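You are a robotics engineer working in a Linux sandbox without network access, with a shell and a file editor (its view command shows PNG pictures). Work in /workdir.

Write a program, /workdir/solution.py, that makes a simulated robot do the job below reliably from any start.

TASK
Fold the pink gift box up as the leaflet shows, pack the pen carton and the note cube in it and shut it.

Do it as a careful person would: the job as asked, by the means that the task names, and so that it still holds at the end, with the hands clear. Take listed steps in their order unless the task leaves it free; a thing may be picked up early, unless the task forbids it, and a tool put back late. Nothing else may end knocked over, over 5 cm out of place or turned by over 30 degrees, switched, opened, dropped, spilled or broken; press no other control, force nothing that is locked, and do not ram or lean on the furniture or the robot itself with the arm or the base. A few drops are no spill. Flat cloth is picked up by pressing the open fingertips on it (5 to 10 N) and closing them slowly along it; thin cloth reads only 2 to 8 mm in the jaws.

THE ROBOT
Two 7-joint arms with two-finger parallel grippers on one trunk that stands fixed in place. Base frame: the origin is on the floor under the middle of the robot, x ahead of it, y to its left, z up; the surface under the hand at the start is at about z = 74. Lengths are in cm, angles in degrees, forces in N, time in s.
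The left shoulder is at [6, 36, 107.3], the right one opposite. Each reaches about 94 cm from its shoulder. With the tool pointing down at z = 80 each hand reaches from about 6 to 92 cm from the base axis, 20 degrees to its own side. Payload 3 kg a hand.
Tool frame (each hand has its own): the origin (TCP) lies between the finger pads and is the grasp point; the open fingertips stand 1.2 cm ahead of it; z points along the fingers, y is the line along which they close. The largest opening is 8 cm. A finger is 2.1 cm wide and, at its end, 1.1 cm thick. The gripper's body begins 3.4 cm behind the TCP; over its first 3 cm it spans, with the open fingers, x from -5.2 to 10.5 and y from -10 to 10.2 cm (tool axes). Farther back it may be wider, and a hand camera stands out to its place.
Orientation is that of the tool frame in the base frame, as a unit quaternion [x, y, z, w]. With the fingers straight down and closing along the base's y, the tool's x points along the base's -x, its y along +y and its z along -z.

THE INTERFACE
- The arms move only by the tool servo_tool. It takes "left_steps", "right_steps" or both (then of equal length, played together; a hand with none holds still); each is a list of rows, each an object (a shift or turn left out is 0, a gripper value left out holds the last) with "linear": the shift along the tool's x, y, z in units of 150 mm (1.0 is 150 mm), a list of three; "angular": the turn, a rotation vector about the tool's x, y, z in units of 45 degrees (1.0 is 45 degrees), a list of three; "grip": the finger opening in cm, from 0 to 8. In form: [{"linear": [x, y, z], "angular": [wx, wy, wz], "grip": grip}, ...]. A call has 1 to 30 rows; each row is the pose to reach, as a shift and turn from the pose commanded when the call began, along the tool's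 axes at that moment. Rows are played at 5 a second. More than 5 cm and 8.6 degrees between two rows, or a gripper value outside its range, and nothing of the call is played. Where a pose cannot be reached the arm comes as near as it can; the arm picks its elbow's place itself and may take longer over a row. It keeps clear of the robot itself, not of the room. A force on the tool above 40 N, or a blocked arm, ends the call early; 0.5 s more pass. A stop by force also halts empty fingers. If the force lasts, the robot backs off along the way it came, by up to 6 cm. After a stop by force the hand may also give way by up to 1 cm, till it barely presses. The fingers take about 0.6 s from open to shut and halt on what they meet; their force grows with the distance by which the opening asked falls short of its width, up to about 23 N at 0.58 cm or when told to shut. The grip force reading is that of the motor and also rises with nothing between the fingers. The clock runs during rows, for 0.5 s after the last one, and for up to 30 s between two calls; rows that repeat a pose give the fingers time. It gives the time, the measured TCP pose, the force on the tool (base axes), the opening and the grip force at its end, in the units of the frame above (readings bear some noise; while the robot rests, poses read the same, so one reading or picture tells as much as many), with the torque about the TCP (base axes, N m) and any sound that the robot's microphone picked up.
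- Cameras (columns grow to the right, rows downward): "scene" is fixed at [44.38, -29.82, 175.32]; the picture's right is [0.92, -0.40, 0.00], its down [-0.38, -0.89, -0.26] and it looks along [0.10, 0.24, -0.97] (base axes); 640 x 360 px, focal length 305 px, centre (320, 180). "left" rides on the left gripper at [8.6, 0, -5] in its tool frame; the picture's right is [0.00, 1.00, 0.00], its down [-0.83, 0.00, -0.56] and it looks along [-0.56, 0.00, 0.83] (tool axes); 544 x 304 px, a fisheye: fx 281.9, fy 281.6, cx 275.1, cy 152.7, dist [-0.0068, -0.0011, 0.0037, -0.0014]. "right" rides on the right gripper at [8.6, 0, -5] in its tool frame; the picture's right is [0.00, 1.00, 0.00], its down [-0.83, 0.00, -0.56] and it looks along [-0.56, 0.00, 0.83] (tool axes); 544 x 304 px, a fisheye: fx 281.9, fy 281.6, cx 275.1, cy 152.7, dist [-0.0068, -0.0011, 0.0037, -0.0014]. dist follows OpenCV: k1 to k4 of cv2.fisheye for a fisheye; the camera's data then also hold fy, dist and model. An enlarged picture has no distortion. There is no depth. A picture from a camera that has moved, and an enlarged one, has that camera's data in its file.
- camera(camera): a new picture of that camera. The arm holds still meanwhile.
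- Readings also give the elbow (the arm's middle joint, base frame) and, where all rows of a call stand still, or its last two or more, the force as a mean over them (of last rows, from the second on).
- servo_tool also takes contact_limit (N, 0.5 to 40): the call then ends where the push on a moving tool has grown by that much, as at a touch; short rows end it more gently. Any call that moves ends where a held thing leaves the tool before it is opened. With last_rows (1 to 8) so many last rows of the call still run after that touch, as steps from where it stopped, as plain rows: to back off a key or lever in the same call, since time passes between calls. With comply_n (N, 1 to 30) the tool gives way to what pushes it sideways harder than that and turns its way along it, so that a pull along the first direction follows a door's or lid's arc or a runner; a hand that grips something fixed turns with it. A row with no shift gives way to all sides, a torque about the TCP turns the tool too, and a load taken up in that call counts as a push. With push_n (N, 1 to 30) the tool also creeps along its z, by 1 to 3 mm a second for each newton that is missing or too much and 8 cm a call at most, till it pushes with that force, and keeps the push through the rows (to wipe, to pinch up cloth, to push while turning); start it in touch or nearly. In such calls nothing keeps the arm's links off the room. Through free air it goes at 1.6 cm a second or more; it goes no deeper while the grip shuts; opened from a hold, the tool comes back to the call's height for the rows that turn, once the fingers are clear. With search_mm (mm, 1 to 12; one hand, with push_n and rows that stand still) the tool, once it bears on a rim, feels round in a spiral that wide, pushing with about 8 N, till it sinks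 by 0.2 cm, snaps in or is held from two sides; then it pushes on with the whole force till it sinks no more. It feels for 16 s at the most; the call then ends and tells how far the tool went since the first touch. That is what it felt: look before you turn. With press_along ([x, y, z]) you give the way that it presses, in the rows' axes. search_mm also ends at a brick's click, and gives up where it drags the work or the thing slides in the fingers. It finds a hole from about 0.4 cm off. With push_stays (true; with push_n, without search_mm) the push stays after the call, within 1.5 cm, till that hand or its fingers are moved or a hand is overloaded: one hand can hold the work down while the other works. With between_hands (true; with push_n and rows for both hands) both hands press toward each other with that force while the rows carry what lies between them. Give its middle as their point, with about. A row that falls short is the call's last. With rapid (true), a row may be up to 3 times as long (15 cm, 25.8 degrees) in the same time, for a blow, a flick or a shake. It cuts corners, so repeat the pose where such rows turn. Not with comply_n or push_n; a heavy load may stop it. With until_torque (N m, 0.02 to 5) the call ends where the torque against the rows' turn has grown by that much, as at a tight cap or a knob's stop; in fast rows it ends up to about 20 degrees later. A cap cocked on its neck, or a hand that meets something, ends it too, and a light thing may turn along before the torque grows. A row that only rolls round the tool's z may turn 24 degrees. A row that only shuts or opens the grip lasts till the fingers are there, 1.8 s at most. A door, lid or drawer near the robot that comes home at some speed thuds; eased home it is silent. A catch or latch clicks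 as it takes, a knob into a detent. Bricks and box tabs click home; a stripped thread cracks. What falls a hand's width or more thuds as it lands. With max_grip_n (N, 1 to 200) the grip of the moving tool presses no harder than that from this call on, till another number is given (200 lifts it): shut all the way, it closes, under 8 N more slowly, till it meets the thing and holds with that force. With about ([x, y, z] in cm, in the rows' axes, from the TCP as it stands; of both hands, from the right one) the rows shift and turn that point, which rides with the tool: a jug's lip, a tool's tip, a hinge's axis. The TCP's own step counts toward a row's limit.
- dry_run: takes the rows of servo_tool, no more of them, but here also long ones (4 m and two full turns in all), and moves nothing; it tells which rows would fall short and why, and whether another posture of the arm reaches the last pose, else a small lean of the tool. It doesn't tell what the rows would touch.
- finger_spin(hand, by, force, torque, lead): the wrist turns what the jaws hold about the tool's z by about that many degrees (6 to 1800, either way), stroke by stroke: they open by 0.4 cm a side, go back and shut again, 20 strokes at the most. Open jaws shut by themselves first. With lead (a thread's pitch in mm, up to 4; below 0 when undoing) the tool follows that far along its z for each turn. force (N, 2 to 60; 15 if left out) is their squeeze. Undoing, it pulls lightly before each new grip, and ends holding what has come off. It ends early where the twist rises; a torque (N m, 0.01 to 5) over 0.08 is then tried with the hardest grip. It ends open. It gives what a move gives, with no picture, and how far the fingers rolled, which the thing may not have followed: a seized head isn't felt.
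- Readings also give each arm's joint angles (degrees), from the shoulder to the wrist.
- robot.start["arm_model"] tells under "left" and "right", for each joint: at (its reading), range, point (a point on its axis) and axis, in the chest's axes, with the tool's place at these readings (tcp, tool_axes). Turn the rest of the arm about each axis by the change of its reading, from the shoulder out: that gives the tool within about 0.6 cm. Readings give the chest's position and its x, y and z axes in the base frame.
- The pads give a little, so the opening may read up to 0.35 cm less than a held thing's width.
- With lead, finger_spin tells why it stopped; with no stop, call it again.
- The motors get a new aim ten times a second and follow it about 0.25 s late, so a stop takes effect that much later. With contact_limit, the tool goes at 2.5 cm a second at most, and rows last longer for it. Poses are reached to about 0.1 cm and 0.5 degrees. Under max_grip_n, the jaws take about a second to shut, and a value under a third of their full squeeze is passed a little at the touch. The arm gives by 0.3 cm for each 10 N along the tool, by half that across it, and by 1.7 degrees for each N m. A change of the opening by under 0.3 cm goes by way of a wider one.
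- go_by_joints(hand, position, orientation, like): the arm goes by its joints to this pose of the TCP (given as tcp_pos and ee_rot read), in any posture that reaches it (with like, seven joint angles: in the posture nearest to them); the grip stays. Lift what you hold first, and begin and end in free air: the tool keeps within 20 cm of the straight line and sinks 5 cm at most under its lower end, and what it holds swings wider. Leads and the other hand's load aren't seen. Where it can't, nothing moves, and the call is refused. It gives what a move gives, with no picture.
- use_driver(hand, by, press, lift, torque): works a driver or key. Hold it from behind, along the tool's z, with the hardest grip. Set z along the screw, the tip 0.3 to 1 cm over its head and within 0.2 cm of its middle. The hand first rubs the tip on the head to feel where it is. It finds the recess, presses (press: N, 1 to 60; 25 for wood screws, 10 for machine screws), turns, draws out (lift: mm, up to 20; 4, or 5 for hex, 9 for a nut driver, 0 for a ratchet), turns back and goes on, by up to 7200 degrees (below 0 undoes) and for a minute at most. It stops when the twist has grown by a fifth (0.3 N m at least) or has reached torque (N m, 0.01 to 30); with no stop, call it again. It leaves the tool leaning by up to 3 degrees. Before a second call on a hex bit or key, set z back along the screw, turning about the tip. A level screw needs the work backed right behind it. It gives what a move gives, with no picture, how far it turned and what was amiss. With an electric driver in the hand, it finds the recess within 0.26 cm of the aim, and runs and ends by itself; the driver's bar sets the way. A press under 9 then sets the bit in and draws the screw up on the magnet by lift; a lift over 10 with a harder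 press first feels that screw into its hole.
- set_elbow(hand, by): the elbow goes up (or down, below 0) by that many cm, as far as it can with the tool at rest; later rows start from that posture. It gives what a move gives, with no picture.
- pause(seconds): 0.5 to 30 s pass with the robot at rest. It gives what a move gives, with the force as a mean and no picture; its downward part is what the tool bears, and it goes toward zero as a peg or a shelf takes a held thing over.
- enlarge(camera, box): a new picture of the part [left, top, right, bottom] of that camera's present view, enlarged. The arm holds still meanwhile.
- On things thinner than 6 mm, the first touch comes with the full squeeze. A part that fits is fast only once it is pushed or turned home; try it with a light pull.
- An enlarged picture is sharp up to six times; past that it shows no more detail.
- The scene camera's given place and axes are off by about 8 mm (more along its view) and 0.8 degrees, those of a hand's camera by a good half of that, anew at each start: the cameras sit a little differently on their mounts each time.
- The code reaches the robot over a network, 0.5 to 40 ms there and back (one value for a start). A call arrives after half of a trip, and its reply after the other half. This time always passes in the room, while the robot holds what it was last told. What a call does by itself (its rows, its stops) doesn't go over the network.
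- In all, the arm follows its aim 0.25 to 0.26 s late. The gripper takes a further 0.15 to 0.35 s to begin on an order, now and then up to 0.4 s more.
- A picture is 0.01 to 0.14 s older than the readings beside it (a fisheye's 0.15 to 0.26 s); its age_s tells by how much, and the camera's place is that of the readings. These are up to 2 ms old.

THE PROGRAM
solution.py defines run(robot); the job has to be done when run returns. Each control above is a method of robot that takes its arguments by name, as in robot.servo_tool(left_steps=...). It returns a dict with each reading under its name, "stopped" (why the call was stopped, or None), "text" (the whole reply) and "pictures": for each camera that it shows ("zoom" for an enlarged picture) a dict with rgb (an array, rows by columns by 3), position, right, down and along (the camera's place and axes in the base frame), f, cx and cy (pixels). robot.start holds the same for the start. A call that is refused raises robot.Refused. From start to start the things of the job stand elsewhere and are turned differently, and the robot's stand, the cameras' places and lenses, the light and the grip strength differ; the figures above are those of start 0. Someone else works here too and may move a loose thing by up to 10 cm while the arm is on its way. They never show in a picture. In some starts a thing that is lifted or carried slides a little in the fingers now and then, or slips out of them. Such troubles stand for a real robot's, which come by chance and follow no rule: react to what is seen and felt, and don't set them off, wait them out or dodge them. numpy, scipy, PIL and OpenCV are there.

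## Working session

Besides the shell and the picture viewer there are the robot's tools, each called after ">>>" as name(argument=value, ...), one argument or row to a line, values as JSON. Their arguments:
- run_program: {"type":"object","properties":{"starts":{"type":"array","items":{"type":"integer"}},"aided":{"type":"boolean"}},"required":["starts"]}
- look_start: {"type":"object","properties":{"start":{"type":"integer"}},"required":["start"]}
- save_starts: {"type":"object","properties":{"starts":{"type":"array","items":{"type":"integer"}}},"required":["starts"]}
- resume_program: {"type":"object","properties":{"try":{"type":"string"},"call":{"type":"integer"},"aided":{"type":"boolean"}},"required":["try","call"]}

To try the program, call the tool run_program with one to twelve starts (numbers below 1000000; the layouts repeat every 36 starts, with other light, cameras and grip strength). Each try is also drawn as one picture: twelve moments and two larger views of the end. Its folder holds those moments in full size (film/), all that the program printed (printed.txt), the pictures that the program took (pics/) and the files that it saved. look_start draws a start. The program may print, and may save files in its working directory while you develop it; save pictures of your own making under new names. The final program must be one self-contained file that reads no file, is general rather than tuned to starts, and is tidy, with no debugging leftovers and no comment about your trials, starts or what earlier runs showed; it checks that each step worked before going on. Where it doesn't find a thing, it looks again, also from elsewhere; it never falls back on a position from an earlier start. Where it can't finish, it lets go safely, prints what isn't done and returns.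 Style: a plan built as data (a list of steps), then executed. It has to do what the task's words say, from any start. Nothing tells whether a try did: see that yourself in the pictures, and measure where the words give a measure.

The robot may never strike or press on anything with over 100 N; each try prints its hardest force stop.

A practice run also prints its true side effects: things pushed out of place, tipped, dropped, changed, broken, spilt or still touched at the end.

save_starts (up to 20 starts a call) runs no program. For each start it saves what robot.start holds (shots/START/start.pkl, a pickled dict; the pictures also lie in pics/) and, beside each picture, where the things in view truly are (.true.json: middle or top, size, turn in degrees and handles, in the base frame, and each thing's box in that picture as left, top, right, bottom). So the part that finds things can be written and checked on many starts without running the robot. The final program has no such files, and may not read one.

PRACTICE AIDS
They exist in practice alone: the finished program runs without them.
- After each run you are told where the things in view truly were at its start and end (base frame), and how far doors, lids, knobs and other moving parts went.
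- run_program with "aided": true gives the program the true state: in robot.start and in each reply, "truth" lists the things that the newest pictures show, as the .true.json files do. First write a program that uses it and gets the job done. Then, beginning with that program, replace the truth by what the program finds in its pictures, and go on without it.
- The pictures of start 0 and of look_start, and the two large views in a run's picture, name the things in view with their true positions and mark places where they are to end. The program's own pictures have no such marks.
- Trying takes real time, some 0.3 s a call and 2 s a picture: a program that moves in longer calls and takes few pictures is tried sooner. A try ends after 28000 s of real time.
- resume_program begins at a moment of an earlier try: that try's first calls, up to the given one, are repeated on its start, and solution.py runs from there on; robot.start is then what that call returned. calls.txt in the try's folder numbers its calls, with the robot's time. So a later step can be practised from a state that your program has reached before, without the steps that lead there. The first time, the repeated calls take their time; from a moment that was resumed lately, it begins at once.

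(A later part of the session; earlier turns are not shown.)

```bash
cd /workdir; ls; ls src dev; wc -l src/*.py; cat dev/b.sh; cat src/a_model.py src/b_vision.py
```

```text
__pycache__
dev
pics
runs
shots
solution.py
src
start0
dev:
b.sh
cap.py
carve.py
carve2.py
final_v1.py
fm.py
g8.py
geo.py
ik.py
l.sh
layouts.pkl
lib0.py
m2.py
mk.sh
mock.py
post.py
probe.py
probe2.py
res.py
s.sh
show.py
sim.py
sim5.py
st1.py
t_swing.py
tail.py
util.py
v.png

src:
a_model.py
b_vision.py
c_arms.py
d_job.py
e_fold.py
f_close.py
z_plan.py
  148 src/a_model.py
  201 src/b_vision.py
  188 src/c_arms.py
  365 src/d_job.py
  396 src/e_fold.py
  218 src/f_close.py
   65 src/z_plan.py
 1581 total
#!/bin/bash
# build solution.py = src/* + dev tail + stdin ; "final" = no tail
cd /workdir
if [ "$1" = final ]; then cat src/*.py > solution.py; else cat src/*.py dev/tail.py - > solution.py; fi
python3 -m py_compile solution.py
"""Fold the flat gift box, pack the pen carton and the note cube, and shut the lid.

Lengths are in cm and angles in degrees. The box frame has its origin on the table under the
middle of the box floor, u toward the right side wall, v toward the lid and z up. A hand and
the side of the box that it works on share a sign: LEFT is -1 and RIGHT is +1.
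"""
import re
from collections import namedtuple
from contextlib import suppress
from itertools import product

import cv2
import numpy as np
from scipy import ndimage
from scipy.optimize import least_squares
from scipy.spatial.transform import Rotation

LEFT, RIGHT = -1, 1
SIDES = (LEFT, RIGHT)
NAME = {LEFT: "left", RIGHT: "right"}
TABLE = 74.0
SQUARE = -90.0


class Failed(Exception):
    """A step did not have the result that the next one needs."""


class Blocked(Failed):
    """A hand ran into something."""


class OutOfReach(Failed):
    """An arm could not follow its path to the end."""


def require(condition, complaint):
    if not condition:
        raise Failed(complaint)


def cos_sin(angle):
    return np.cos(np.radians(angle)), np.sin(np.radians(angle))


def about(axis, angle):
    return Rotation.from_euler(axis, angle, degrees=True)


def wrapped(angle, period=360.0):
    return (angle + period / 2) % period - period / 2


def sweep(start, end, step):
    """Values from start to end, both included, at most step apart."""
    return np.linspace(start, end, int(np.ceil(abs(end - start) / step)) + 1)


class Place(namedtuple("Place", "x y yaw")):
    """Where a thing lies on the table."""

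    def point(self, local):
        """Base coordinates of points given in the thing's own frame."""
        c, s = cos_sin(self.yaw)
        return np.asarray(local, float) @ np.array([[c, s, 0], [-s, c, 0], [0, 0, 1]]) + (self.x, self.y, TABLE)

    def local(self, point):
        c, s = cos_sin(self.yaw)
        return (np.asarray(point, float) - (self.x, self.y, TABLE)) @ np.array([[c, -s, 0], [s, c, 0], [0, 0, 1]])

    def distance(self, other):
        return np.hypot(self.x - other.x, self.y - other.y)

    def same_as(self, other):
        return self.distance(other) < 0.6 and abs(wrapped(self.yaw - other.yaw)) < 2


# ---------------------------------------------------------------- the shapes of the things

CARD = 0.3
HALF_DEPTH, HALF_WIDTH, WALL, LID = 5.9, 9.83, 5.5, 11.45


def dense(corners, step=0.7):
    """A closed outline with points at most step apart."""
    corners = np.asarray(corners, float)
    return np.vstack([np.linspace(a, b, int(np.ceil(np.linalg.norm(b - a) / step)), endpoint=False)
                      for a, b in zip(corners, np.roll(corners, -1, 0))])


def mirrored(half):
    return half + [(-u, v) for u, v in reversed(half)]


def blank_panels():
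    """Each panel's parent, a point on its crease, the crease's axis and its outline when flat."""
    panels = {
        "floor": (None, (0, 0), (1, 0), mirrored([(9.83, -5.9), (9.83, 5.9)])),
        "front": ("floor", (0, -5.9), (-1, 0), mirrored([(9.49, -5.9), (9.49, -11.4), (1.1, -11.4), (0.6, -10.5)])),
        "back": ("floor", (0, 5.9), (1, 0), mirrored([(9.49, 5.9), (9.49, 11.4)])),
        "lid": ("back", (0, 11.4), (1, 0), mirrored([(8.7, 11.4), (8.7, 22.85)])),
        "flap": ("lid", (0, 22.85), (1, 0), mirrored([(8.2, 22.85), (8.2, 26.0), (7.7, 27.2), (6.5, 27.72)])),
    }
    ear = [(9.49, 6.15), (14.9, 6.15), (14.85, 9.7), (12.4, 11.05), (9.49, 11.2)]
    sided = {
        "front ear": ("front", 9.49, [(u, -v) for u, v in ear]),
        "back ear": ("back", 9.49, ear),
        "wing": ("lid", 8.7, [(8.7, 11.6), (10.2, 12.3), (11.8, 13.9), (13.25, 16.5), (13.25, 20.6), (8.7, 22.35)]),
        "outer": ("floor", 9.83, [(9.83, -5.9), (15.33, -5.9), (15.33, 5.9), (9.83, 5.9)]),
        "rim": ("outer", 15.33, [(15.33, -5.9), (16.0, -5.6), (16.0, 5.6), (15.33, 5.9)]),
        "inner": ("rim", 16.0, [(16.0, -5.6), (21.45, -5.3), (21.45, 5.3), (16.0, 5.6)]),
    }
    for side in SIDES:
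        for name, (parent, crease, outline) in sided.items():
            parent = (parent, side) if parent in sided else parent
            panels[name, side] = (parent, (side * crease, 0), (0, -side), [(side * u, v) for u, v in outline])
    return {name: (parent, np.array([*point, 0.0]), np.array([*axis, 0.0]), np.pad(dense(outline), ((0, 0), (0, 1))))
            for name, (parent, point, axis, outline) in panels.items()}


PANELS = blank_panels()


def box_faces(place, folds, eye):
    """The outline of each panel's face that is turned to the eye, for these crease angles."""
    frames, faces = {None: (np.eye(3), np.array([0, 0, CARD / 2]))}, []
    eye = place.local(eye)
    for name, (parent, point, axis, outline) in PANELS.items():
        turn, shift = frames[parent]
        fold = cv2.Rodrigues(axis * np.radians(folds.get(name, 0.0)))[0]
        turn, shift = frames[name] = turn @ fold, shift + turn @ (point - fold @ point)
        facing = np.clip((eye - shift) @ turn[:, 2], -1, 1) * CARD / 2
        faces.append(place.point(outline @ turn.T + shift + facing * turn[:, 2]))
    return faces


def block_faces(size, foot=0.0):
    """The six outlines of a block that stands on the table, from this height up."""
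    x, y = size[0] / 2, size[1] / 2
    low, high = (np.array([(-x, -y, z), (x, -y, z), (x, y, z), (-x, y, z)]) for z in (foot, size[2]))
    sides = [[low[k - 1], low[k], high[k], high[k - 1]] for k in range(4)]
    return [dense(face, 0.4) for face in (low, high, *sides)]


Item = namedtuple("Item", "name size colour colour_from period hand")
PEN = Item("pen carton", (15.0, 4.2, 1.7), "blue", 0.0, 180, LEFT)
CUBE = Item("note cube", (5.1, 5.1, 2.4), "yellow", 1.8, 90, RIGHT)
ITEMS = (PEN, CUBE)


# ---------------------------------------------------------------- seeing

CONTRAST = {"pink": 0.18, "blue": 0.06, "yellow": 0.5}


class View:
    """A picture with its camera. mount corrects the camera's given place and axes."""

    def __init__(self, picture, mount):
        self.picture, self.mount = picture, mount
        self.eye = np.array(picture["position"], float)
        self.axes = np.array([picture["right"], picture["down"], picture["along"]], float)
        level = np.log(cv2.GaussianBlur(picture["rgb"].astype(np.float32), (0, 0), 0.8) + 4)
        red, blue = level[..., 0] - level[..., 1], level[..., 2] - level[..., 1]
        lit = level[..., 1] > 3.0
        woody = lit & (red > 0.09) & (red < 0.35) & (blue < -0.17) & (blue > -0.5)
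        wood_red, wood_blue = (np.median(red[woody]), np.median(blue[woody])) if woody.mean() > 0.03 else (0.2, -0.31)
        red, blue = red - wood_red, blue - wood_blue
        self.colours = {
            "wood": lit & (abs(red) < 0.075) & (abs(blue) < 0.14),
            "pink": lit & (red + blue > 0.3) & (red > -0.02),
            "blue": lit & (red < -0.35) & (blue > 0.4),
            "yellow": lit & (red < -0.08) & (red > -0.28) & (blue < -0.04),
        }
        yellow = cv2.morphologyEx(self.colours["yellow"].astype(np.float32), cv2.MORPH_OPEN, np.ones((3, 3)))
        self.tints = {"pink": red + blue, "blue": -red, "yellow": cv2.morphologyEx(yellow, cv2.MORPH_CLOSE, np.ones((29, 29)))}

    def pixels(self, points, mount=None):
        mount = self.mount if mount is None else mount
        x, y, z = np.moveaxis(((points - self.eye) @ self.axes.T - mount[:3]) @ cv2.Rodrigues(np.radians(mount[3:]))[0], -1, 0)
        lens, radius = self.picture, np.hypot(x, y) + 1e-9
        angle = np.minimum(np.arctan2(radius, z), 1.45)
        if lens.get("model") == "fisheye":
            spread = angle * (1 + sum(k * angle ** (2 * n + 2) for n, k in enumerate(lens["dist"])))
        else:
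            spread = np.tan(angle)
        return np.stack([lens["cx"] + lens["f"] * spread * x / radius,
                         lens["cy"] + lens.get("fy", lens["f"]) * spread * y / radius], -1) - 0.5

    def cover(self, faces):
        """The pixels that these faces would cover."""
        mask = np.zeros(self.picture["rgb"].shape[:2], np.uint8)
        for face in faces:
            cv2.fillPoly(mask, [np.round(self.pixels(face) * 16).astype(np.int32)], 1, shift=4)
        return mask


def sample(image, pixels, outside=0.0):
    pixels = pixels.astype(np.float32)
    return cv2.remap(image.astype(np.float32), pixels[..., 0], pixels[..., 1], cv2.INTER_LINEAR, borderValue=outside)


CELL = 0.5
MAP_X, MAP_Y = np.arange(15, 110, CELL), np.arange(-80, 80, CELL)
MAP = np.stack(np.meshgrid(MAP_X, MAP_Y, indexing="ij"), -1)


def from_above(view, colour, height):
    """How much of each map cell shows this colour, were it all at that height over the table."""
    points = np.concatenate([MAP, np.full((*MAP.shape[:2], 1), TABLE + height)], -1)
    return sample(view.colours[colour], view.pixels(points))


def footprint(faces, corner=(MAP_X[0], MAP_Y[0]), shape=MAP.shape[:2]):
    """The map cells under these faces."""
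    mask = np.zeros(shape, np.uint8)
    for face in faces:
        cv2.fillPoly(mask, [np.round((face[:, 1::-1] - corner[::-1]) / CELL * 16).astype(np.int32)], 1, shift=4)
    return mask


def search(evidence, faces_at, yaws, radius):
    """The place where a shape best fits a map of +1 (its colour) and -1 (bare table), and a score up to 1."""
    cells = 2 * int(radius / CELL) + 1
    best = (-np.inf, None)
    for yaw in yaws:
        inside = footprint(faces_at(Place(0, 0, yaw)), (-radius, -radius), (cells, cells)).astype(np.float32)
        around = cv2.dilate(inside, np.ones((7, 7))) - inside
        score = cv2.filter2D(evidence, -1, 0.65 * inside / inside.sum() - 0.35 * around / around.sum(),
                             borderType=cv2.BORDER_CONSTANT)
        cell = np.unravel_index(score.argmax(), score.shape)
        if score[cell] > best[0]:
            best = (score[cell], Place(*MAP[cell], wrapped(yaw)))
    return best


def search_blank(views):
    votes = sum(from_above(view, "pink", CARD) - from_above(view, "wood", CARD) for view in views)
    return search(np.clip(votes, -1, 1), lambda place: box_faces(place, {}, (0, 0, 200)), range(0, 360, 4), 32)


def search_item(item, views, table):
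    top = block_faces(item.size)[1]
    near = ndimage.binary_dilation(table, iterations=12)
    found = []
    for view in views:
        evidence = from_above(view, item.colour, item.size[2])
        evidence = cv2.morphologyEx(evidence, cv2.MORPH_CLOSE, np.ones((6, 6))) - from_above(view, "wood", item.size[2])
        found.append(search(evidence * near, lambda place: [place.point(top)], range(0, item.period, 6), 10))
    return max(found, key=lambda hit: hit[0])


def match_outline(view, faces, colour, reach):
    """For the points on the faces' joint outline: their numbers, normals, and the colour's nearby edges."""
    mask = view.cover(faces)
    outlines = [view.pixels(face) for face in faces]
    points = np.vstack(outlines)
    along = np.vstack([np.roll(line, -1, 0) - np.roll(line, 1, 0) for line in outlines])
    normals = along[:, ::-1] * (1, -1) / (np.linalg.norm(along, axis=1, keepdims=True) + 1e-9)
    probes = sample(mask, points[:, None] + normals[:, None] * np.array([-5, -2.5, 2.5, 5])[:, None], np.nan)
    behind, ahead = probes[:, :2].mean(1), probes[:, 2:].mean(1)
    numbers = np.flatnonzero(abs(behind - ahead) > 0.9)
    if not len(numbers):
        return numbers, np.zeros((0, 2)), np.zeros((0, 2)), 0
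    points, normals = points[numbers], normals[numbers] * np.sign(behind - ahead)[numbers, None]
    offsets = np.arange(-reach - 2, reach + 2.1, 0.5)
    profile = sample(view.tints[colour], points[:, None] + normals[:, None] * offsets[:, None], np.nan)
    drop, offsets = np.nan_to_num(profile[:, :-8] - profile[:, 8:]), offsets[4:-4]
    peak = (drop * (1 - 0.25 * abs(offsets) / reach)).argmax(1)
    height = drop[np.arange(len(peak)), peak]
    weight = np.clip(drop - height[:, None] / 2, 0, None) * (abs(offsets - offsets[peak, None]) <= 3)
    shift = (weight * offsets).sum(1) / (weight.sum(1) + 1e-9)
    good = (height > CONTRAST[colour]) & (peak > 0) & (peak < len(offsets) - 1)
    return numbers[good], normals[good], (points + normals * shift[:, None])[good], len(numbers)


def fit_outline(views, faces_of, guess, doubt, colour, mount_of=None):
    """Shift the numbers in guess, each by about its doubt at most, till the modelled outline lies on the seen one.

    Gives the numbers and the share of the outline that then lies on an edge.
    """
    guess, doubt = np.array(guess, float), np.array(doubt, float)
    values, share = guess, 0.0

    def misses(trial):
        rows = [(trial - guess) / doubt]
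        for view, (numbers, normals, edges, _) in zip(views, matches):
            pixels = view.pixels(np.vstack(faces_of(trial, view.eye))[numbers], mount_of and mount_of(trial, view))
            rows.append(((pixels - edges) * normals).sum(1))
        return np.concatenate(rows)

    for reach in (16, 10, 6, 4, 3):
        for view in views if mount_of else ():
            view.mount[:] = mount_of(values, view)
        matches = [match_outline(view, faces_of(values, view.eye), colour, reach) for view in views]
        result = least_squares(misses, values, loss="cauchy", f_scale=reach / 4, x_scale=doubt, max_nfev=8)
        values = result.x
        share = (abs(result.fun[len(guess):]) < 1.5).sum() / max(20, sum(match[3] for match in matches))
    return values, share


def fit_item(item, place, views, lift=0.0):
    faces = [face + (0, 0, lift) for face in block_faces(item.size, item.colour_from)]
    values, share = fit_outline(views, lambda v, eye: [Place(*v).point(face) for face in faces],
                                place, (2, 2, 10), item.colour)
    return Place(*values), share


def fit_box(place, folds, loose, views):
    """The box's place and crease angles; loose gives the creases to measure, with their doubts."""
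    def folds_of(values):
        return {**folds, **dict(zip(loose, values[3:]))}

    values, share = fit_outline(views, lambda v, eye: box_faces(Place(*v[:3]), folds_of(v), eye),
                                [*place, *(folds.get(name, 0) for name in loose)], [1, 1, 3, *loose.values()],
                                "pink")
    return Place(*values[:3]), folds_of(values), share


def search_box(place, folds, views):
    """The place, up to 12 cm and 40 degrees from the given one, where the part-folded box best lies on pink."""
    outline = np.vstack(box_faces(Place(0, 0, 0), folds, (0, 0, 200)))[::3] - (0, 0, TABLE)
    shifts = np.array([(*shift, 0) for shift in product(sweep(-12, 12, 0.75), repeat=2)])
    evidence = [cv2.GaussianBlur(view.colours["pink"] - view.colours["wood"].astype(np.float32), (0, 0), 3) for view in views]
    found = []
    for yaw in place.yaw + sweep(-40, 40, 4):
        points = place._replace(yaw=yaw).point(outline) + shifts[:, None]
        scores = sum(sample(image, view.pixels(points)).mean(1) for image, view in zip(evidence, views))
        found.append((scores.max(), Place(*(shifts[scores.argmax(), :2] + place[:2]), yaw)))
    return max(found)[1]


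def calibrate(place, views, mounts):
    """Find the flat blank's place together with the two hand cameras' mounts."""
    def mount_of(values, view):
        return values[3:9] if view.mount is mounts[LEFT] else values[9:]

    values, share = fit_outline(views, lambda v, eye: box_faces(Place(*v[:3]), {}, eye),
                                [*place, *np.zeros(12)], [2, 2, 5] + [0.5, 0.5, 0.9, 0.5, 0.5, 0.5] * 2, "pink", mount_of)
    mounts[LEFT][:], mounts[RIGHT][:] = values[3:9], values[9:]
    return Place(*values[:3]), share


def table_top(views, things):
    """The map cells of bare table, counting those under the given footprints, in one piece."""
    wood = np.max([from_above(view, "wood", 0) for view in views], 0) > 0.5
    wood = ndimage.binary_opening(wood, np.ones((3, 3)))
    pieces, _ = ndimage.label(wood | ndimage.binary_dilation(things, iterations=4))
    return ndimage.binary_fill_holes(pieces == np.bincount(pieces[things]).argmax())
```

```bash
cd /workdir; cat src/c_arms.py src/d_job.py
```

```text
# ---------------------------------------------------------------- moving

Way = namedtuple("Way", "tip turn grip", defaults=(None, None, None))
Way.__doc__ = "A place for the fingertips, an orientation and an opening; what is left out stays."
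STILL = Way()
TIP = np.array([0, 0, 1.2])
DOWN = Rotation.from_quat([0, 1, 0, 0])
SHOULDER = {LEFT: np.array([6.0, 36.0]), RIGHT: np.array([6.0, -36.0])}
EASY_REACH, HAND_LENGTH = 76.5, 22.0
EASY_POSTURE = [10, 10, 0, 125, 0, 40, 10]
ELBOW_OUT = [-45, 35, 75, 148, -50, 35, -25]
WRIST_OVER = [-13, 5, 50, 142, -100, 15, 37]
UPPER_ARM, FOREARM = 2, 4
FULL_GRIP = 200


def hand_axes(fingers, camera):
    """The orientation with the fingers along one direction and the camera on the side of the other."""
    z = np.array(fingers, float) / np.linalg.norm(fingers)
    y = np.cross(z, camera) / np.linalg.norm(np.cross(z, camera))
    return Rotation.from_matrix(np.stack([np.cross(y, z), y, z], 1))


def upright(u, v):
    return hand_axes((0, 0, -1), (u, v, 0))


def from_side(side, pitch):
    c, s = cos_sin(pitch)
    return hand_axes((-side * c, 0, -s), (0, 0, 1))


def from_front(pitch):
    c, s = cos_sin(pitch)
    return hand_axes((0, c, -s), (0, 1, 0))


def along_wall(side, angle, lean=0.0):
    """Jaws astride a front wall that stands at this angle, with the camera out to one side."""
    c, s = cos_sin(angle)
    return hand_axes((0, c, -s), (side, 0, 0)) * about("y", -lean)


FACING = upright(0, -1)


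def tilt_and_roll(side, turn):
    """An orientation as a tilt from straight down and a roll that lies within the wrist's range."""
    fingers = turn.apply([0, 0, 1])
    axis = np.cross([0, 0, -1], fingers)
    tilt = axis / (np.linalg.norm(axis) + 1e-12) * np.degrees(np.arctan2(np.linalg.norm(axis), -fingers[2]))
    camera = (Rotation.from_rotvec(-tilt, degrees=True) * turn).apply([1, 0, 0])
    return np.array([*tilt[:2], wrapped(np.degrees(np.arctan2(-side * camera[1], -camera[0])) - 55) + 55])


def orientation(side, values):
    return Rotation.from_rotvec([*values[:2], 0], degrees=True) * about("z", side * values[2]) * DOWN


def reaching(side, point):
    """The tilt that keeps the wrist within easy reach while the fingertips are at this point."""
    out = np.asarray(point)[:2] - SHOULDER[side]
    angle = np.arcsin(np.clip((np.linalg.norm(out) - EASY_REACH) / HAND_LENGTH, 0, 0.6))
    return Rotation.from_rotvec(np.array([out[1], -out[0], 0]) / np.linalg.norm(out) * angle)


def corner_drop(turn, opening=0.0):
    """How far the fingertips' lowest corner lies below their middle."""
    return abs(turn.as_matrix()[2]) @ (1.05, opening / 2 + 1.1, 0)


class Arms:
    """Turns paths of Ways into rows, and keeps track of what each hand was last told."""

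    def __init__(self, robot):
        self.robot, self.reading, self.clicks = robot, robot.start, 0
        self.aim = {side: self.pose(side) for side in SIDES}

    def pose(self, side):
        turn = Rotation.from_quat(self.reading[NAME[side] + "_ee_rot"])
        return Way(np.array(self.reading[NAME[side] + "_tcp_pos"]) + turn.apply(TIP), turn)

    def gap(self, side):
        return self.reading[NAME[side] + "_finger_gap"]

    def holds(self, side):
        return self.gap(side) > 0.12 and self.reading[NAME[side] + "_gripper_force"] > 5

    def force(self, side):
        return np.array(self.reading[NAME[side] + "_contact_force"])

    def shifted(self, side, shift, grip=None):
        return Way(self.aim[side].tip + shift, None, grip)

    def rows(self, side, path, speed):
        tip, turn, _ = self.aim[side]
        rows = []
        for way in path:
            next_tip, next_turn = (tip if way.tip is None else way.tip), (turn if way.turn is None else way.turn)
            start, end = tilt_and_roll(side, turn), tilt_and_roll(side, next_turn)
            swing = np.linalg.norm(end[:2] - start[:2]) * 0.4 + np.linalg.norm(end - start)
            count = max(1, int(np.ceil(max(np.linalg.norm(next_tip - tip) / speed, swing / 8.4) - 1e-6)))
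            rows += [Way(tip + (next_tip - tip) * part, orientation(side, start + (end - start) * part), way.grip)
                     for part in np.arange(1, count + 1) / count]
            tip, turn = next_tip, next_turn
        return rows

    def steps(self, side, rows):
        tip, turn, _ = self.aim[side]
        steps = []
        for row in rows:
            shift = row.tip - row.turn.apply(TIP) - tip + turn.apply(TIP)
            steps.append({"linear": (turn.inv().apply(shift) / 15).tolist(),
                          "angular": ((turn.inv() * row.turn).as_rotvec(degrees=True) / 45).tolist()})
            if row.grip is not None:
                steps[-1]["grip"] = float(np.clip(row.grip, 0, 8))
        return steps

    def together(self, paths, speed=4.5, dodges=3, **options):
        """Play a path for each hand, at most speed cm a row. Tells whether the paths were played to their end.

        Where the wrists would meet, an empty hand leans outward about its fingertips and goes on.
        """
        rows = {side: self.rows(side, path, speed) for side, path in paths.items()}
        count = max(map(len, rows.values()))
        rows = {side: own + own[-1:] * (count - len(own)) for side, own in rows.items()}
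        for first in range(0, count, 30):
            chunk = {side: own[first:first + 30] for side, own in rows.items()}
            self.reading = self.robot.servo_tool(
                **{NAME[side] + "_steps": self.steps(side, own) for side, own in chunk.items()}, **options)
            self.clicks += "heard: click" in self.reading["text"]
            stop = self.reading["stopped"] or ""
            short = "short by" in self.reading["text"] or "as far as the arm can" in self.reading["text"]
            self.aim.update({side: self.pose(side) if stop or short else own[-1] for side, own in chunk.items()})
            crowded = re.search(r"(left|right) hand out of reach.*row (\d+): the arm would meet the other", self.reading["text"])
            side = crowded and (LEFT if crowded[1] == "left" else RIGHT)
            if crowded and dodges and not self.holds(side):
                rest = {hand: own[first + int(crowded[2]) - 1:] for hand, own in rows.items()}
                rest[side] = [row._replace(turn=about("x", 6 * side) * row.turn) for row in rest[side]]
                return self.together(rest, speed, dodges - 1, **options)
            if short:
                raise OutOfReach("a pose is out of the arm's reach")
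            if stop and "as much as was asked" not in stop and "left the tool" not in stop:
                raise Blocked("the hand was blocked")
            if stop:
                return False
        return True

    def move(self, side, *path, speed=4.5, **options):
        return self.together({side: list(path)}, speed, **options)

    def settle(self, paths, speed=4.5):
        """Play paths that end in free air, and go on from where the hands then truly are."""
        self.together({side: [*path, STILL, STILL] for side, path in paths.items()}, speed)
        for side in paths:
            self.aim[side] = Way(self.pose(side).tip, self.aim[side].turn)

    def stage(self, side, *path, speed=4.5):
        self.settle({side: path}, speed)

    def grip(self, side, opening):
        """Open or shut the jaws and give the opening that they reach."""
        if not self.move(side, *[Way(grip=opening)] * 3):
            self.move(side, *[Way(grip=opening)] * 3)
        return self.gap(side)

    def wait(self, seconds):
        self.reading = self.robot.pause(seconds=seconds)

    def twist(self, side, joint):
        return abs(self.reading[NAME[side] + "_joint angles"][joint])

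    def swing(self, side, way, posture):
        """Go through free air to a pose, in the posture nearest to these joint angles if that can be had."""
        try:
            self.reading = self.robot.go_by_joints(hand=NAME[side], position=(way.tip - way.turn.apply(TIP)).tolist(),
                                                   orientation=way.turn.as_quat().tolist(), like=posture)
            self.aim[side] = self.pose(side)
        except self.robot.Refused:
            self.stage(side, way)

    def ease(self, side):
        """Give the arm its usual posture again if elbow or wrist have wandered."""
        if max(self.twist(side, UPPER_ARM), self.twist(side, FOREARM)) > 24:
            roll = tilt_and_roll(side, self.aim[side].turn)[2]
            self.swing(side, self.aim[side], [*EASY_POSTURE[:6], float(EASY_POSTURE[6] - roll)])


# ---------------------------------------------------------------- what is known of the scene

ROOM = Place(0.0, 0.0, SQUARE)
GRASP_DEPTH = 0.95
HAND_OUTLINES = [dense([(-x0, -y, 0), (x1, -y, 0), (x1, y, 0), (-x0, y, 0)], 3)
                 for x0, x1, y in ((2.5, 2.5, 10.3), (5.5, 11, 2), (5, 5, 5))]


class Job:
    def __init__(self, robot):
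        self.robot, self.arms = robot, Arms(robot)
        self.mounts = {LEFT: np.zeros(6), RIGHT: np.zeros(6), "scene": np.zeros(6)}
        self.box, self.folds, self.anchor = None, {}, None
        self.items = {}
        self.table = self.furniture = self.front = None
        self.edge_place = self.flat_place = self.work_place = None

    def at(self, u, v, z, turn=None, grip=None, frame=None):
        """A Way given in the box frame."""
        frame = frame or self.box
        return Way(frame.point((u, v, z)), turn and about("z", frame.yaw) * turn, grip)

    def look(self, camera):
        name = NAME.get(camera, camera)
        return View(self.robot.camera(camera=name)["pictures"][name], self.mounts[camera])

    def look_with_both(self):
        return [self.look(side) for side in SIDES]

    def overview(self, x, y, height, spread, outward):
        """Pictures from both hands, held high on either side of a spot."""
        self.arms.settle({side: [self.at(side * spread - y, x, height, upright(side, 0) if outward else FACING, 8, ROOM)]
                          for side in SIDES})
        return self.look_with_both()

    def locate_blank(self, views):
        place, _, share = fit_box(self.box, {}, {}, views)
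        if share < 0.6:
            score, place = search_blank(views + [self.look("scene")])
            place, _, share = fit_box(place, {}, {}, views)
        require(share > 0.5, "the flat box is not in sight")
        self.box = place


def first_gap(line, coordinates):
    """The coordinate at which a line of map cells first leaves the table."""
    return coordinates[np.argmin(np.append(line[:-1], False))]


def survey(job):
    """Find the blank, the two things and the free part of the table, and calibrate the hand cameras."""
    views = [View(job.robot.start["pictures"][NAME.get(camera, camera)], mount) for camera, mount in job.mounts.items()]
    for x, y in ((38, 0), (50, 12), (50, -12)):
        first = job.overview(x, y, 36, 24, outward=False)
        views += first + [job.look("scene")]
        score, job.box = search_blank(views)
        if score > 0.6:
            break
    require(score > 0.6, "the flat box is not in sight")
    x, y, _ = job.box.point((0, 4, 0))
    second = job.overview(min(x, 62), np.clip(y, -10, 15), 28, 23, outward=True)
    third = job.overview(min(x - 2, 62), np.clip(y, -10, 15), 16, 16, outward=False)
    views += second + third
    job.box = search_blank(second)[1]
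    job.box, share = calibrate(job.box, first + second + third, job.mounts)
    require(share > 0.6, "the flat box does not match its pattern")

    blank = footprint(box_faces(job.box, {}, (0, 0, 200))) > 0
    job.table = table_top(views, blank)
    row, column = np.searchsorted(MAP_X, x), np.searchsorted(MAP_Y, y)
    own = table_top(second, blank)
    front = np.median([first_gap(own[row::-1, c], MAP_X[row::-1]) for c in range(column - 50, column + 50)]) + CELL / 2
    rows = np.flatnonzero((MAP_X > front + 8) & (MAP_X < front + 32))
    left = np.median([first_gap(job.table[r, column:], MAP_Y[column:]) for r in rows])
    right = np.percentile([first_gap(job.table[r, column::-1], MAP_Y[column::-1]) for r in rows], 70)
    middle = min(max(0.0, right + 51), left - 36)
    back = np.percentile([first_gap(job.table[row:, c], MAP_X[row:]) for c in np.flatnonzero(abs(MAP_Y - middle) < 14)], 30)
    job.furniture = ~job.table & (MAP[..., 0] > front + 6) & (MAP[..., 1] < left - 4)
    job.furniture = ndimage.binary_opening(job.furniture, np.ones((5, 5)))
    job.front, job.edge_place = front, Place(np.clip(38.5, front + 8.4, front + 9.6), middle, SQUARE)
    job.flat_place = Place(max(front + 6, min(47.0, back - 36)), middle, SQUARE)
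    job.work_place = Place(max(front + 7.5, min(55.0, back - 29)), middle, SQUARE)
    for item in ITEMS:
        job.items[item] = find_item(job, item, views)


# ---------------------------------------------------------------- the pen carton and the note cube

def find_item(job, item, views):
    """Search these pictures for the item; failing that, look again from other places."""
    for x, y in ((None, None), (45, -item.hand * 12), (62, -item.hand * 12), (50, item.hand * 8)):
        if x is not None:
            views = job.overview(x, y, 36, 24, outward=False) + [job.look("scene")]
        score, place = search_item(item, views, job.table)
        if score > 0.5:
            return place
    raise Failed(f"the {item.name} is not in sight")


def grasp_turn(job, item, place, roll, lean):
    """Of the ways to straddle the item, the one clear of the furniture and nearest to the given roll."""
    furniture = ndimage.binary_dilation(job.furniture, iterations=4)

    def cost(heading):
        own = tilt_and_roll(item.hand, upright(*cos_sin(heading)))[2]
        body = footprint([Place(place.x, place.y, heading).point(outline) for outline in HAND_OUTLINES])
        return abs(own - roll) + 1000 * (not -80 < own < 200) + 3 * (furniture & (body > 0)).sum()

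    heading = min(place.yaw + np.arange(0, 360, item.period), key=cost)
    return upright(*cos_sin(heading)) * about("y", -lean)


def needed_lean(job, item, place, roll):
    """How far the hand must lean about its closing line to reach the item."""
    turn = grasp_turn(job, item, place, roll, 0)
    out = np.array([place.x, place.y]) - SHOULDER[item.hand]
    share = -turn.apply([1, 0, 0])[:2] @ out / np.linalg.norm(out)
    lacking = max(0.0, np.linalg.norm(out) - EASY_REACH) / HAND_LENGTH
    return np.sign(share) * np.degrees(np.arcsin(min(0.55, lacking / max(abs(share), 0.3))))


def holding(job, item):
    return abs(job.arms.gap(item.hand) - item.size[1] + 0.1) < 0.45


def hover_over(job, item, roll, lean):
    """Bring the open hand over the item, following it if it has been moved."""
    arms, side = job.arms, item.hand
    for _ in range(5):
        place = job.items[item]
        tilt = max(lean, needed_lean(job, item, place, roll), key=abs)
        turn = grasp_turn(job, item, place, roll, tilt)
        above = Way(place.point((0, 0, 1)) - 12 * turn.apply([0, 0, 1]), turn, 8)
        arms.stage(side, Way(np.append(above.tip[:2], max(above.tip[2], arms.aim[side].tip[2])), turn, 8), above)
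        view = job.look(side)
        score, seen = search_item(item, [view], job.table)
        seen, share = fit_item(item, seen, [view])
        if score < 0.5 or share < 0.4:
            job.items[item] = find_item(job, item, [view, job.look("scene")])
            continue
        job.items[item] = seen
        if seen.distance(place) < 2.5 and abs(wrapped(seen.yaw - place.yaw, item.period)) < 15:
            return about("z", wrapped(seen.yaw - place.yaw, item.period)) * turn, tilt
    raise Failed(f"the {item.name} cannot be made out")


def pick_up(job, item, roll, lean=0.0, off_middle=0.0):
    """Grasp the item, this far from its middle on the camera's side, and lift it a little. Gives the hand's lean."""
    arms, side = job.arms, item.hand
    for _ in range(4):
        turn, tilt = hover_over(job, item, roll, lean)
        spot = job.items[item].point((0, 0, 0)) + off_middle * turn.apply([1, 0, 0]) * (1, 1, 0)
        arms.move(side, Way(spot + (0, 0, 4.5), turn))
        if arms.move(side, Way(spot + (0, 0, item.size[2] - GRASP_DEPTH)), speed=1.5, contact_limit=8):
            arms.grip(side, 0)
            if holding(job, item) and arms.move(side, Way(spot + (0, 0, 4.5)), speed=2) and holding(job, item):
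                return tilt
        arms.grip(side, 8)
        arms.move(side, arms.shifted(side, (0, 0, 10)))
    raise Failed(f"the {item.name} cannot be picked up")


def free_spot(job, item, taken):
    """Where the item can wait, off the taken cells: where it lies, or else the nearest such place."""
    now, work = job.items[item], job.work_place
    room = ndimage.distance_transform_edt(~job.furniture) * CELL
    handy = (room > 7.5) & (item.hand * (work.y - MAP[..., 1]) > 22)
    handy &= np.linalg.norm(MAP - SHOULDER[item.hand], axis=-1) < EASY_REACH
    outline = block_faces(item.size)[0]
    cell = np.searchsorted(MAP_X, now.x), np.searchsorted(MAP_Y, now.y)
    if handy[cell] and room[cell] > 11 and not (taken & (footprint([now.point(outline)]) > 0)).any():
        return now
    barred = ndimage.binary_dilation(taken, iterations=2) | ~ndimage.binary_erosion(job.table, iterations=2)
    spots = []
    for yaw in (0, 90):
        shape = footprint([Place(0, 0, yaw).point(outline)], (-8, -8), (33, 33))
        free = handy & (cv2.dilate(barred.astype(np.uint8), shape) == 0)
        spots += [(np.hypot(x - now.x, y - now.y) + 0.15 * x + 8 * max(0, 12 - own), Place(x, y, yaw))
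                  for (x, y), own in zip(MAP[free], room[free])]
    require(spots, f"there is no room for the {item.name}")
    return min(spots)[1]


def taken_cells(job):
    """The cells that the blank and the low-reaching hands will pass over."""
    route = blank_route(job)
    faces = [face for place in route[:-4:3] + route[-4:] for face in box_faces(place, {}, (0, 0, 200))]
    aside, behind = abs(MAP[..., 1] - job.work_place.y), MAP[..., 0] - job.work_place.x
    lanes = (aside < 35.5) & (behind < 12) | (aside < 25) & (behind < 16)
    return ndimage.binary_dilation(footprint(faces) > 0, iterations=7) | lanes


def set_aside(job, item):
    """Move the item out of the way of the folding, unless it already is."""
    arms, side = job.arms, item.hand
    for _ in range(4):
        spot = free_spot(job, item, taken_cells(job))
        if spot is job.items[item]:
            return
        lean = pick_up(job, item, 20)
        turn = grasp_turn(job, item, spot, tilt_and_roll(side, arms.aim[side].turn)[2], lean)
        if arms.move(side, Way(spot.point((0, 0, 4)), turn), speed=3) and holding(job, item):
            arms.move(side, Way(spot.point((0, 0, item.size[2] - GRASP_DEPTH + 0.05))), speed=1, contact_limit=6)
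        arms.grip(side, 8)
        arms.stage(side, arms.shifted(side, (0, 0, 14)))
        view = job.look(side)
        job.items[item] = fit_item(item, find_item(job, item, [view]), [view])[0]
        if job.items[item].distance(spot) < 1.2:
            return
    raise Failed(f"the {item.name} cannot be set aside")


# ---------------------------------------------------------------- bringing the blank to the table's edge

BLANK_MIDDLE = (0, 5, 0)
FINGER, SKIM = 1.3, 0.13
PUSH_POINTS = [((-17.8, 5.55), (0, -1)), ((18.5, -5.45), (0, 1)), ((8.2, 24.8), (-1, 0)),
               ((-14.87, -8.6), (1, 0)), ((11.3, -11.1), (0, 1)), ((13.25, 18.5), (-1, 0))]
PIVOTS = [(u, v, 0) for u in (-7, -3.5, 0, 3.5, 7) for v in (-3, 0.5, 4, 8.5, 14)]
Turn = namedtuple("Turn", "side pivot finger push places")


def turned(place, pivot, angle):
    yaw = place.yaw + angle
    return Place(*(place.point(pivot) - Place(0, 0, yaw).point(pivot))[:2], yaw)


def plan_turn(job, box):
    """The best stroke for turning the blank toward square: one hand is the pivot, the other pushes an edge round.

    A fingertip that grazes the table jams when it moves away from its shoulder, so the stroke ends before it would.
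    PUSH_POINTS holds points of the outline with the way to push there, for a turn to the left.
    """
    needed = wrapped(SQUARE - box.yaw)
    side = LEFT if needed > 0 else RIGHT
    goal, turns = job.edge_place.point(BLANK_MIDDLE), []
    leeway = max(2.0, abs(box.point(BLANK_MIDDLE)[1] - goal[1]))
    for (point, push), pivot in product(PUSH_POINTS, PIVOTS):
        point, push = (np.array([-side * u, v, 0]) for u, v in (point, push))
        finger, pin, places = point - FINGER * push, box.point(pivot), []
        if -side * np.cross(point - pivot, push)[2] < 14 or pin[0] < job.front + 3:
            continue
        for angle in sweep(0, needed, 2):
            place = turned(box, pivot, angle)
            arm, out = place.point(finger) - pin, place.point(finger)[:2] - SHOULDER[side]
            away = side * (arm[1] * out[0] - arm[0] * out[1]) / np.linalg.norm(arm) / np.linalg.norm(out)
            if away > -0.15 or np.linalg.norm(out) > EASY_REACH + 4 or -side * arm[1] < 17:
                break
            places.append(place)
            off = place.point(BLANK_MIDDLE) - goal
            cost = 12 * max(0, 1.5 - off[0]) + 8 * max(0, off[0] - 9, abs(off[1]) - leeway) + np.linalg.norm(off) - abs(angle)
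            if abs(angle) >= min(10, abs(needed)):
                turns.append((cost - 15 * (angle == needed), Turn(side, pivot, finger, push, places[:])))
    require(turns, "the flat box cannot be turned from where it lies")
    return min(turns, key=lambda entry: entry[0])[1]


def askew(box):
    return abs(wrapped(box.yaw - SQUARE)) > 7


def pull_goal(job, box):
    """Where a pull can take the square blank: to the edge, and toward the middle as far as the fingertips slide."""
    slant = 2 * max(0.0, box.x - job.edge_place.x)
    return job.edge_place._replace(y=box.y + np.clip(job.edge_place.y - box.y, -slant, slant))


def blank_route(job):
    """The places that the blank will pass on its way to the edge and from there to the working place."""
    places = [job.box]
    while askew(places[-1]):
        places += plan_turn(job, places[-1]).places
    return places + [pull_goal(job, places[-1]), job.flat_place, job.work_place]


def fingertip(side, point, height):
    """Shut fingers whose lowest corner is at this height over a point of the table."""
    turn = reaching(side, point) * about("z", SQUARE) * upright(side, 0)
    return Way(np.array([*point[:2], TABLE + height + corner_drop(turn)]), turn, 0)


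def set_fingertips_down(job, points):
    """Lower both hands till they hover at these points, unless a last look shows that the blank has been moved."""
    arms, before = job.arms, job.box
    arms.settle({side: [fingertip(side, points[side], 12)] for side in SIDES})
    for side in SIDES:
        arms.ease(side)
    job.locate_blank(job.look_with_both())
    if not job.box.same_as(before):
        return False
    arms.settle({side: [fingertip(side, points[side], 1.2)] for side in SIDES})
    arms.settle({side: [fingertip(side, points[side], 0.55)] for side in SIDES}, 0.3)
    return True


def skim(job, paths):
    """Lead fingertips through these points, clear of the table but below the card's top, trimming their height often."""
    arms, count = job.arms, len(next(iter(paths.values())))
    cuts = [0, 1, 2, *range(4, count, 4), count]
    for first, last in zip(cuts, cuts[1:]):
        ways = {side: [fingertip(side, point, SKIM) for point in path[first:last]] for side, path in paths.items()}
        if not arms.together(ways, 0.45, contact_limit=15):
            return
        for side in paths:
            high = arms.pose(side).tip[2] - arms.aim[side].tip[2]
            if high > 0.08 and arms.force(side)[2] > 3:
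                return
            arms.aim[side].tip[2] += 0.8 * high


def line(start, end, step=0.8):
    return np.linspace(start, end, max(3, len(sweep(0, np.linalg.norm(np.subtract(end, start)), step))))


def turn_blank(job):
    side, pivot, finger, push, places = plan_turn(job, job.box)
    start, pin = job.box.point(finger - 1.4 * push), job.box.point(pivot)
    if set_fingertips_down(job, {side: start, -side: pin}):
        job.arms.move(-side, fingertip(-side, pin, CARD - 0.2), speed=0.2)
        job.box = places[-1]
        skim(job, {side: [*line(start, places[0].point(finger)), *(place.point(finger) for place in places[1:])]})


def pull_blank(job):
    """Draw the blank forward with a fingertip behind each side flap, which also squares it."""
    goal = pull_goal(job, job.box)
    x = max(job.box.point((side * 17.5, 8.2, 0))[0] for side in SIDES)
    y = job.box.point((0, x - job.box.x, 0))[1]
    starts = {side: (x, y - side * 17.5) for side in SIDES}
    if set_fingertips_down(job, starts):
        job.box = goal
        paths = [line(starts[side], goal.point((side * 17.5, 6.65, 0))[:2]) for side in SIDES]
        count = max(map(len, paths))
        skim(job, {side: np.linspace(path[0], path[-1], count) for side, path in zip(SIDES, paths)})


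def push_blank_back(job):
    """Push on the front wall's edge, from beyond the table, when too much of the blank hangs over."""
    arms, goal = job.arms, job.box._replace(x=job.edge_place.x)
    arms.stage(RIGHT, job.at(14, -10, 13, upright(0.5, 1), 6), job.at(0, -13, 4, upright(0, 1)))
    arms.move(RIGHT, job.at(0, -13, -0.5), job.at(0, -12.45, -0.5, frame=goal), STILL, speed=0.6)
    arms.move(RIGHT, job.at(0, -13, 1, frame=goal), job.at(0, -13, 10, frame=goal), job.at(14, -8, 13, upright(0.5, 1)))
    job.box = goal


def slide_to_edge(job):
    """Turn the blank square and slide it till its front wall hangs over the table's edge."""
    arms = job.arms
    for _ in range(14):
        if askew(job.box):
            stroke = turn_blank
        elif job.box.x > min(job.edge_place.x + 0.8, job.front + 10):
            stroke = pull_blank
        elif job.box.x < min(job.edge_place.x - 0.6, max(job.front + 6, 37)):
            stroke = push_blank_back
        else:
            return
        with suppress(Blocked):
            stroke(job)
        arms.settle({side: [arms.shifted(side, (0, 0, max(0, TABLE + 12 - arms.aim[side].tip[2]))),
                            fingertip(side, job.box.point(BLANK_MIDDLE) - (0, side * 19, 0), 14)] for side in SIDES})
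        job.locate_blank(job.look_with_both())
    raise Failed("the flat box cannot be slid to the table's edge")
```

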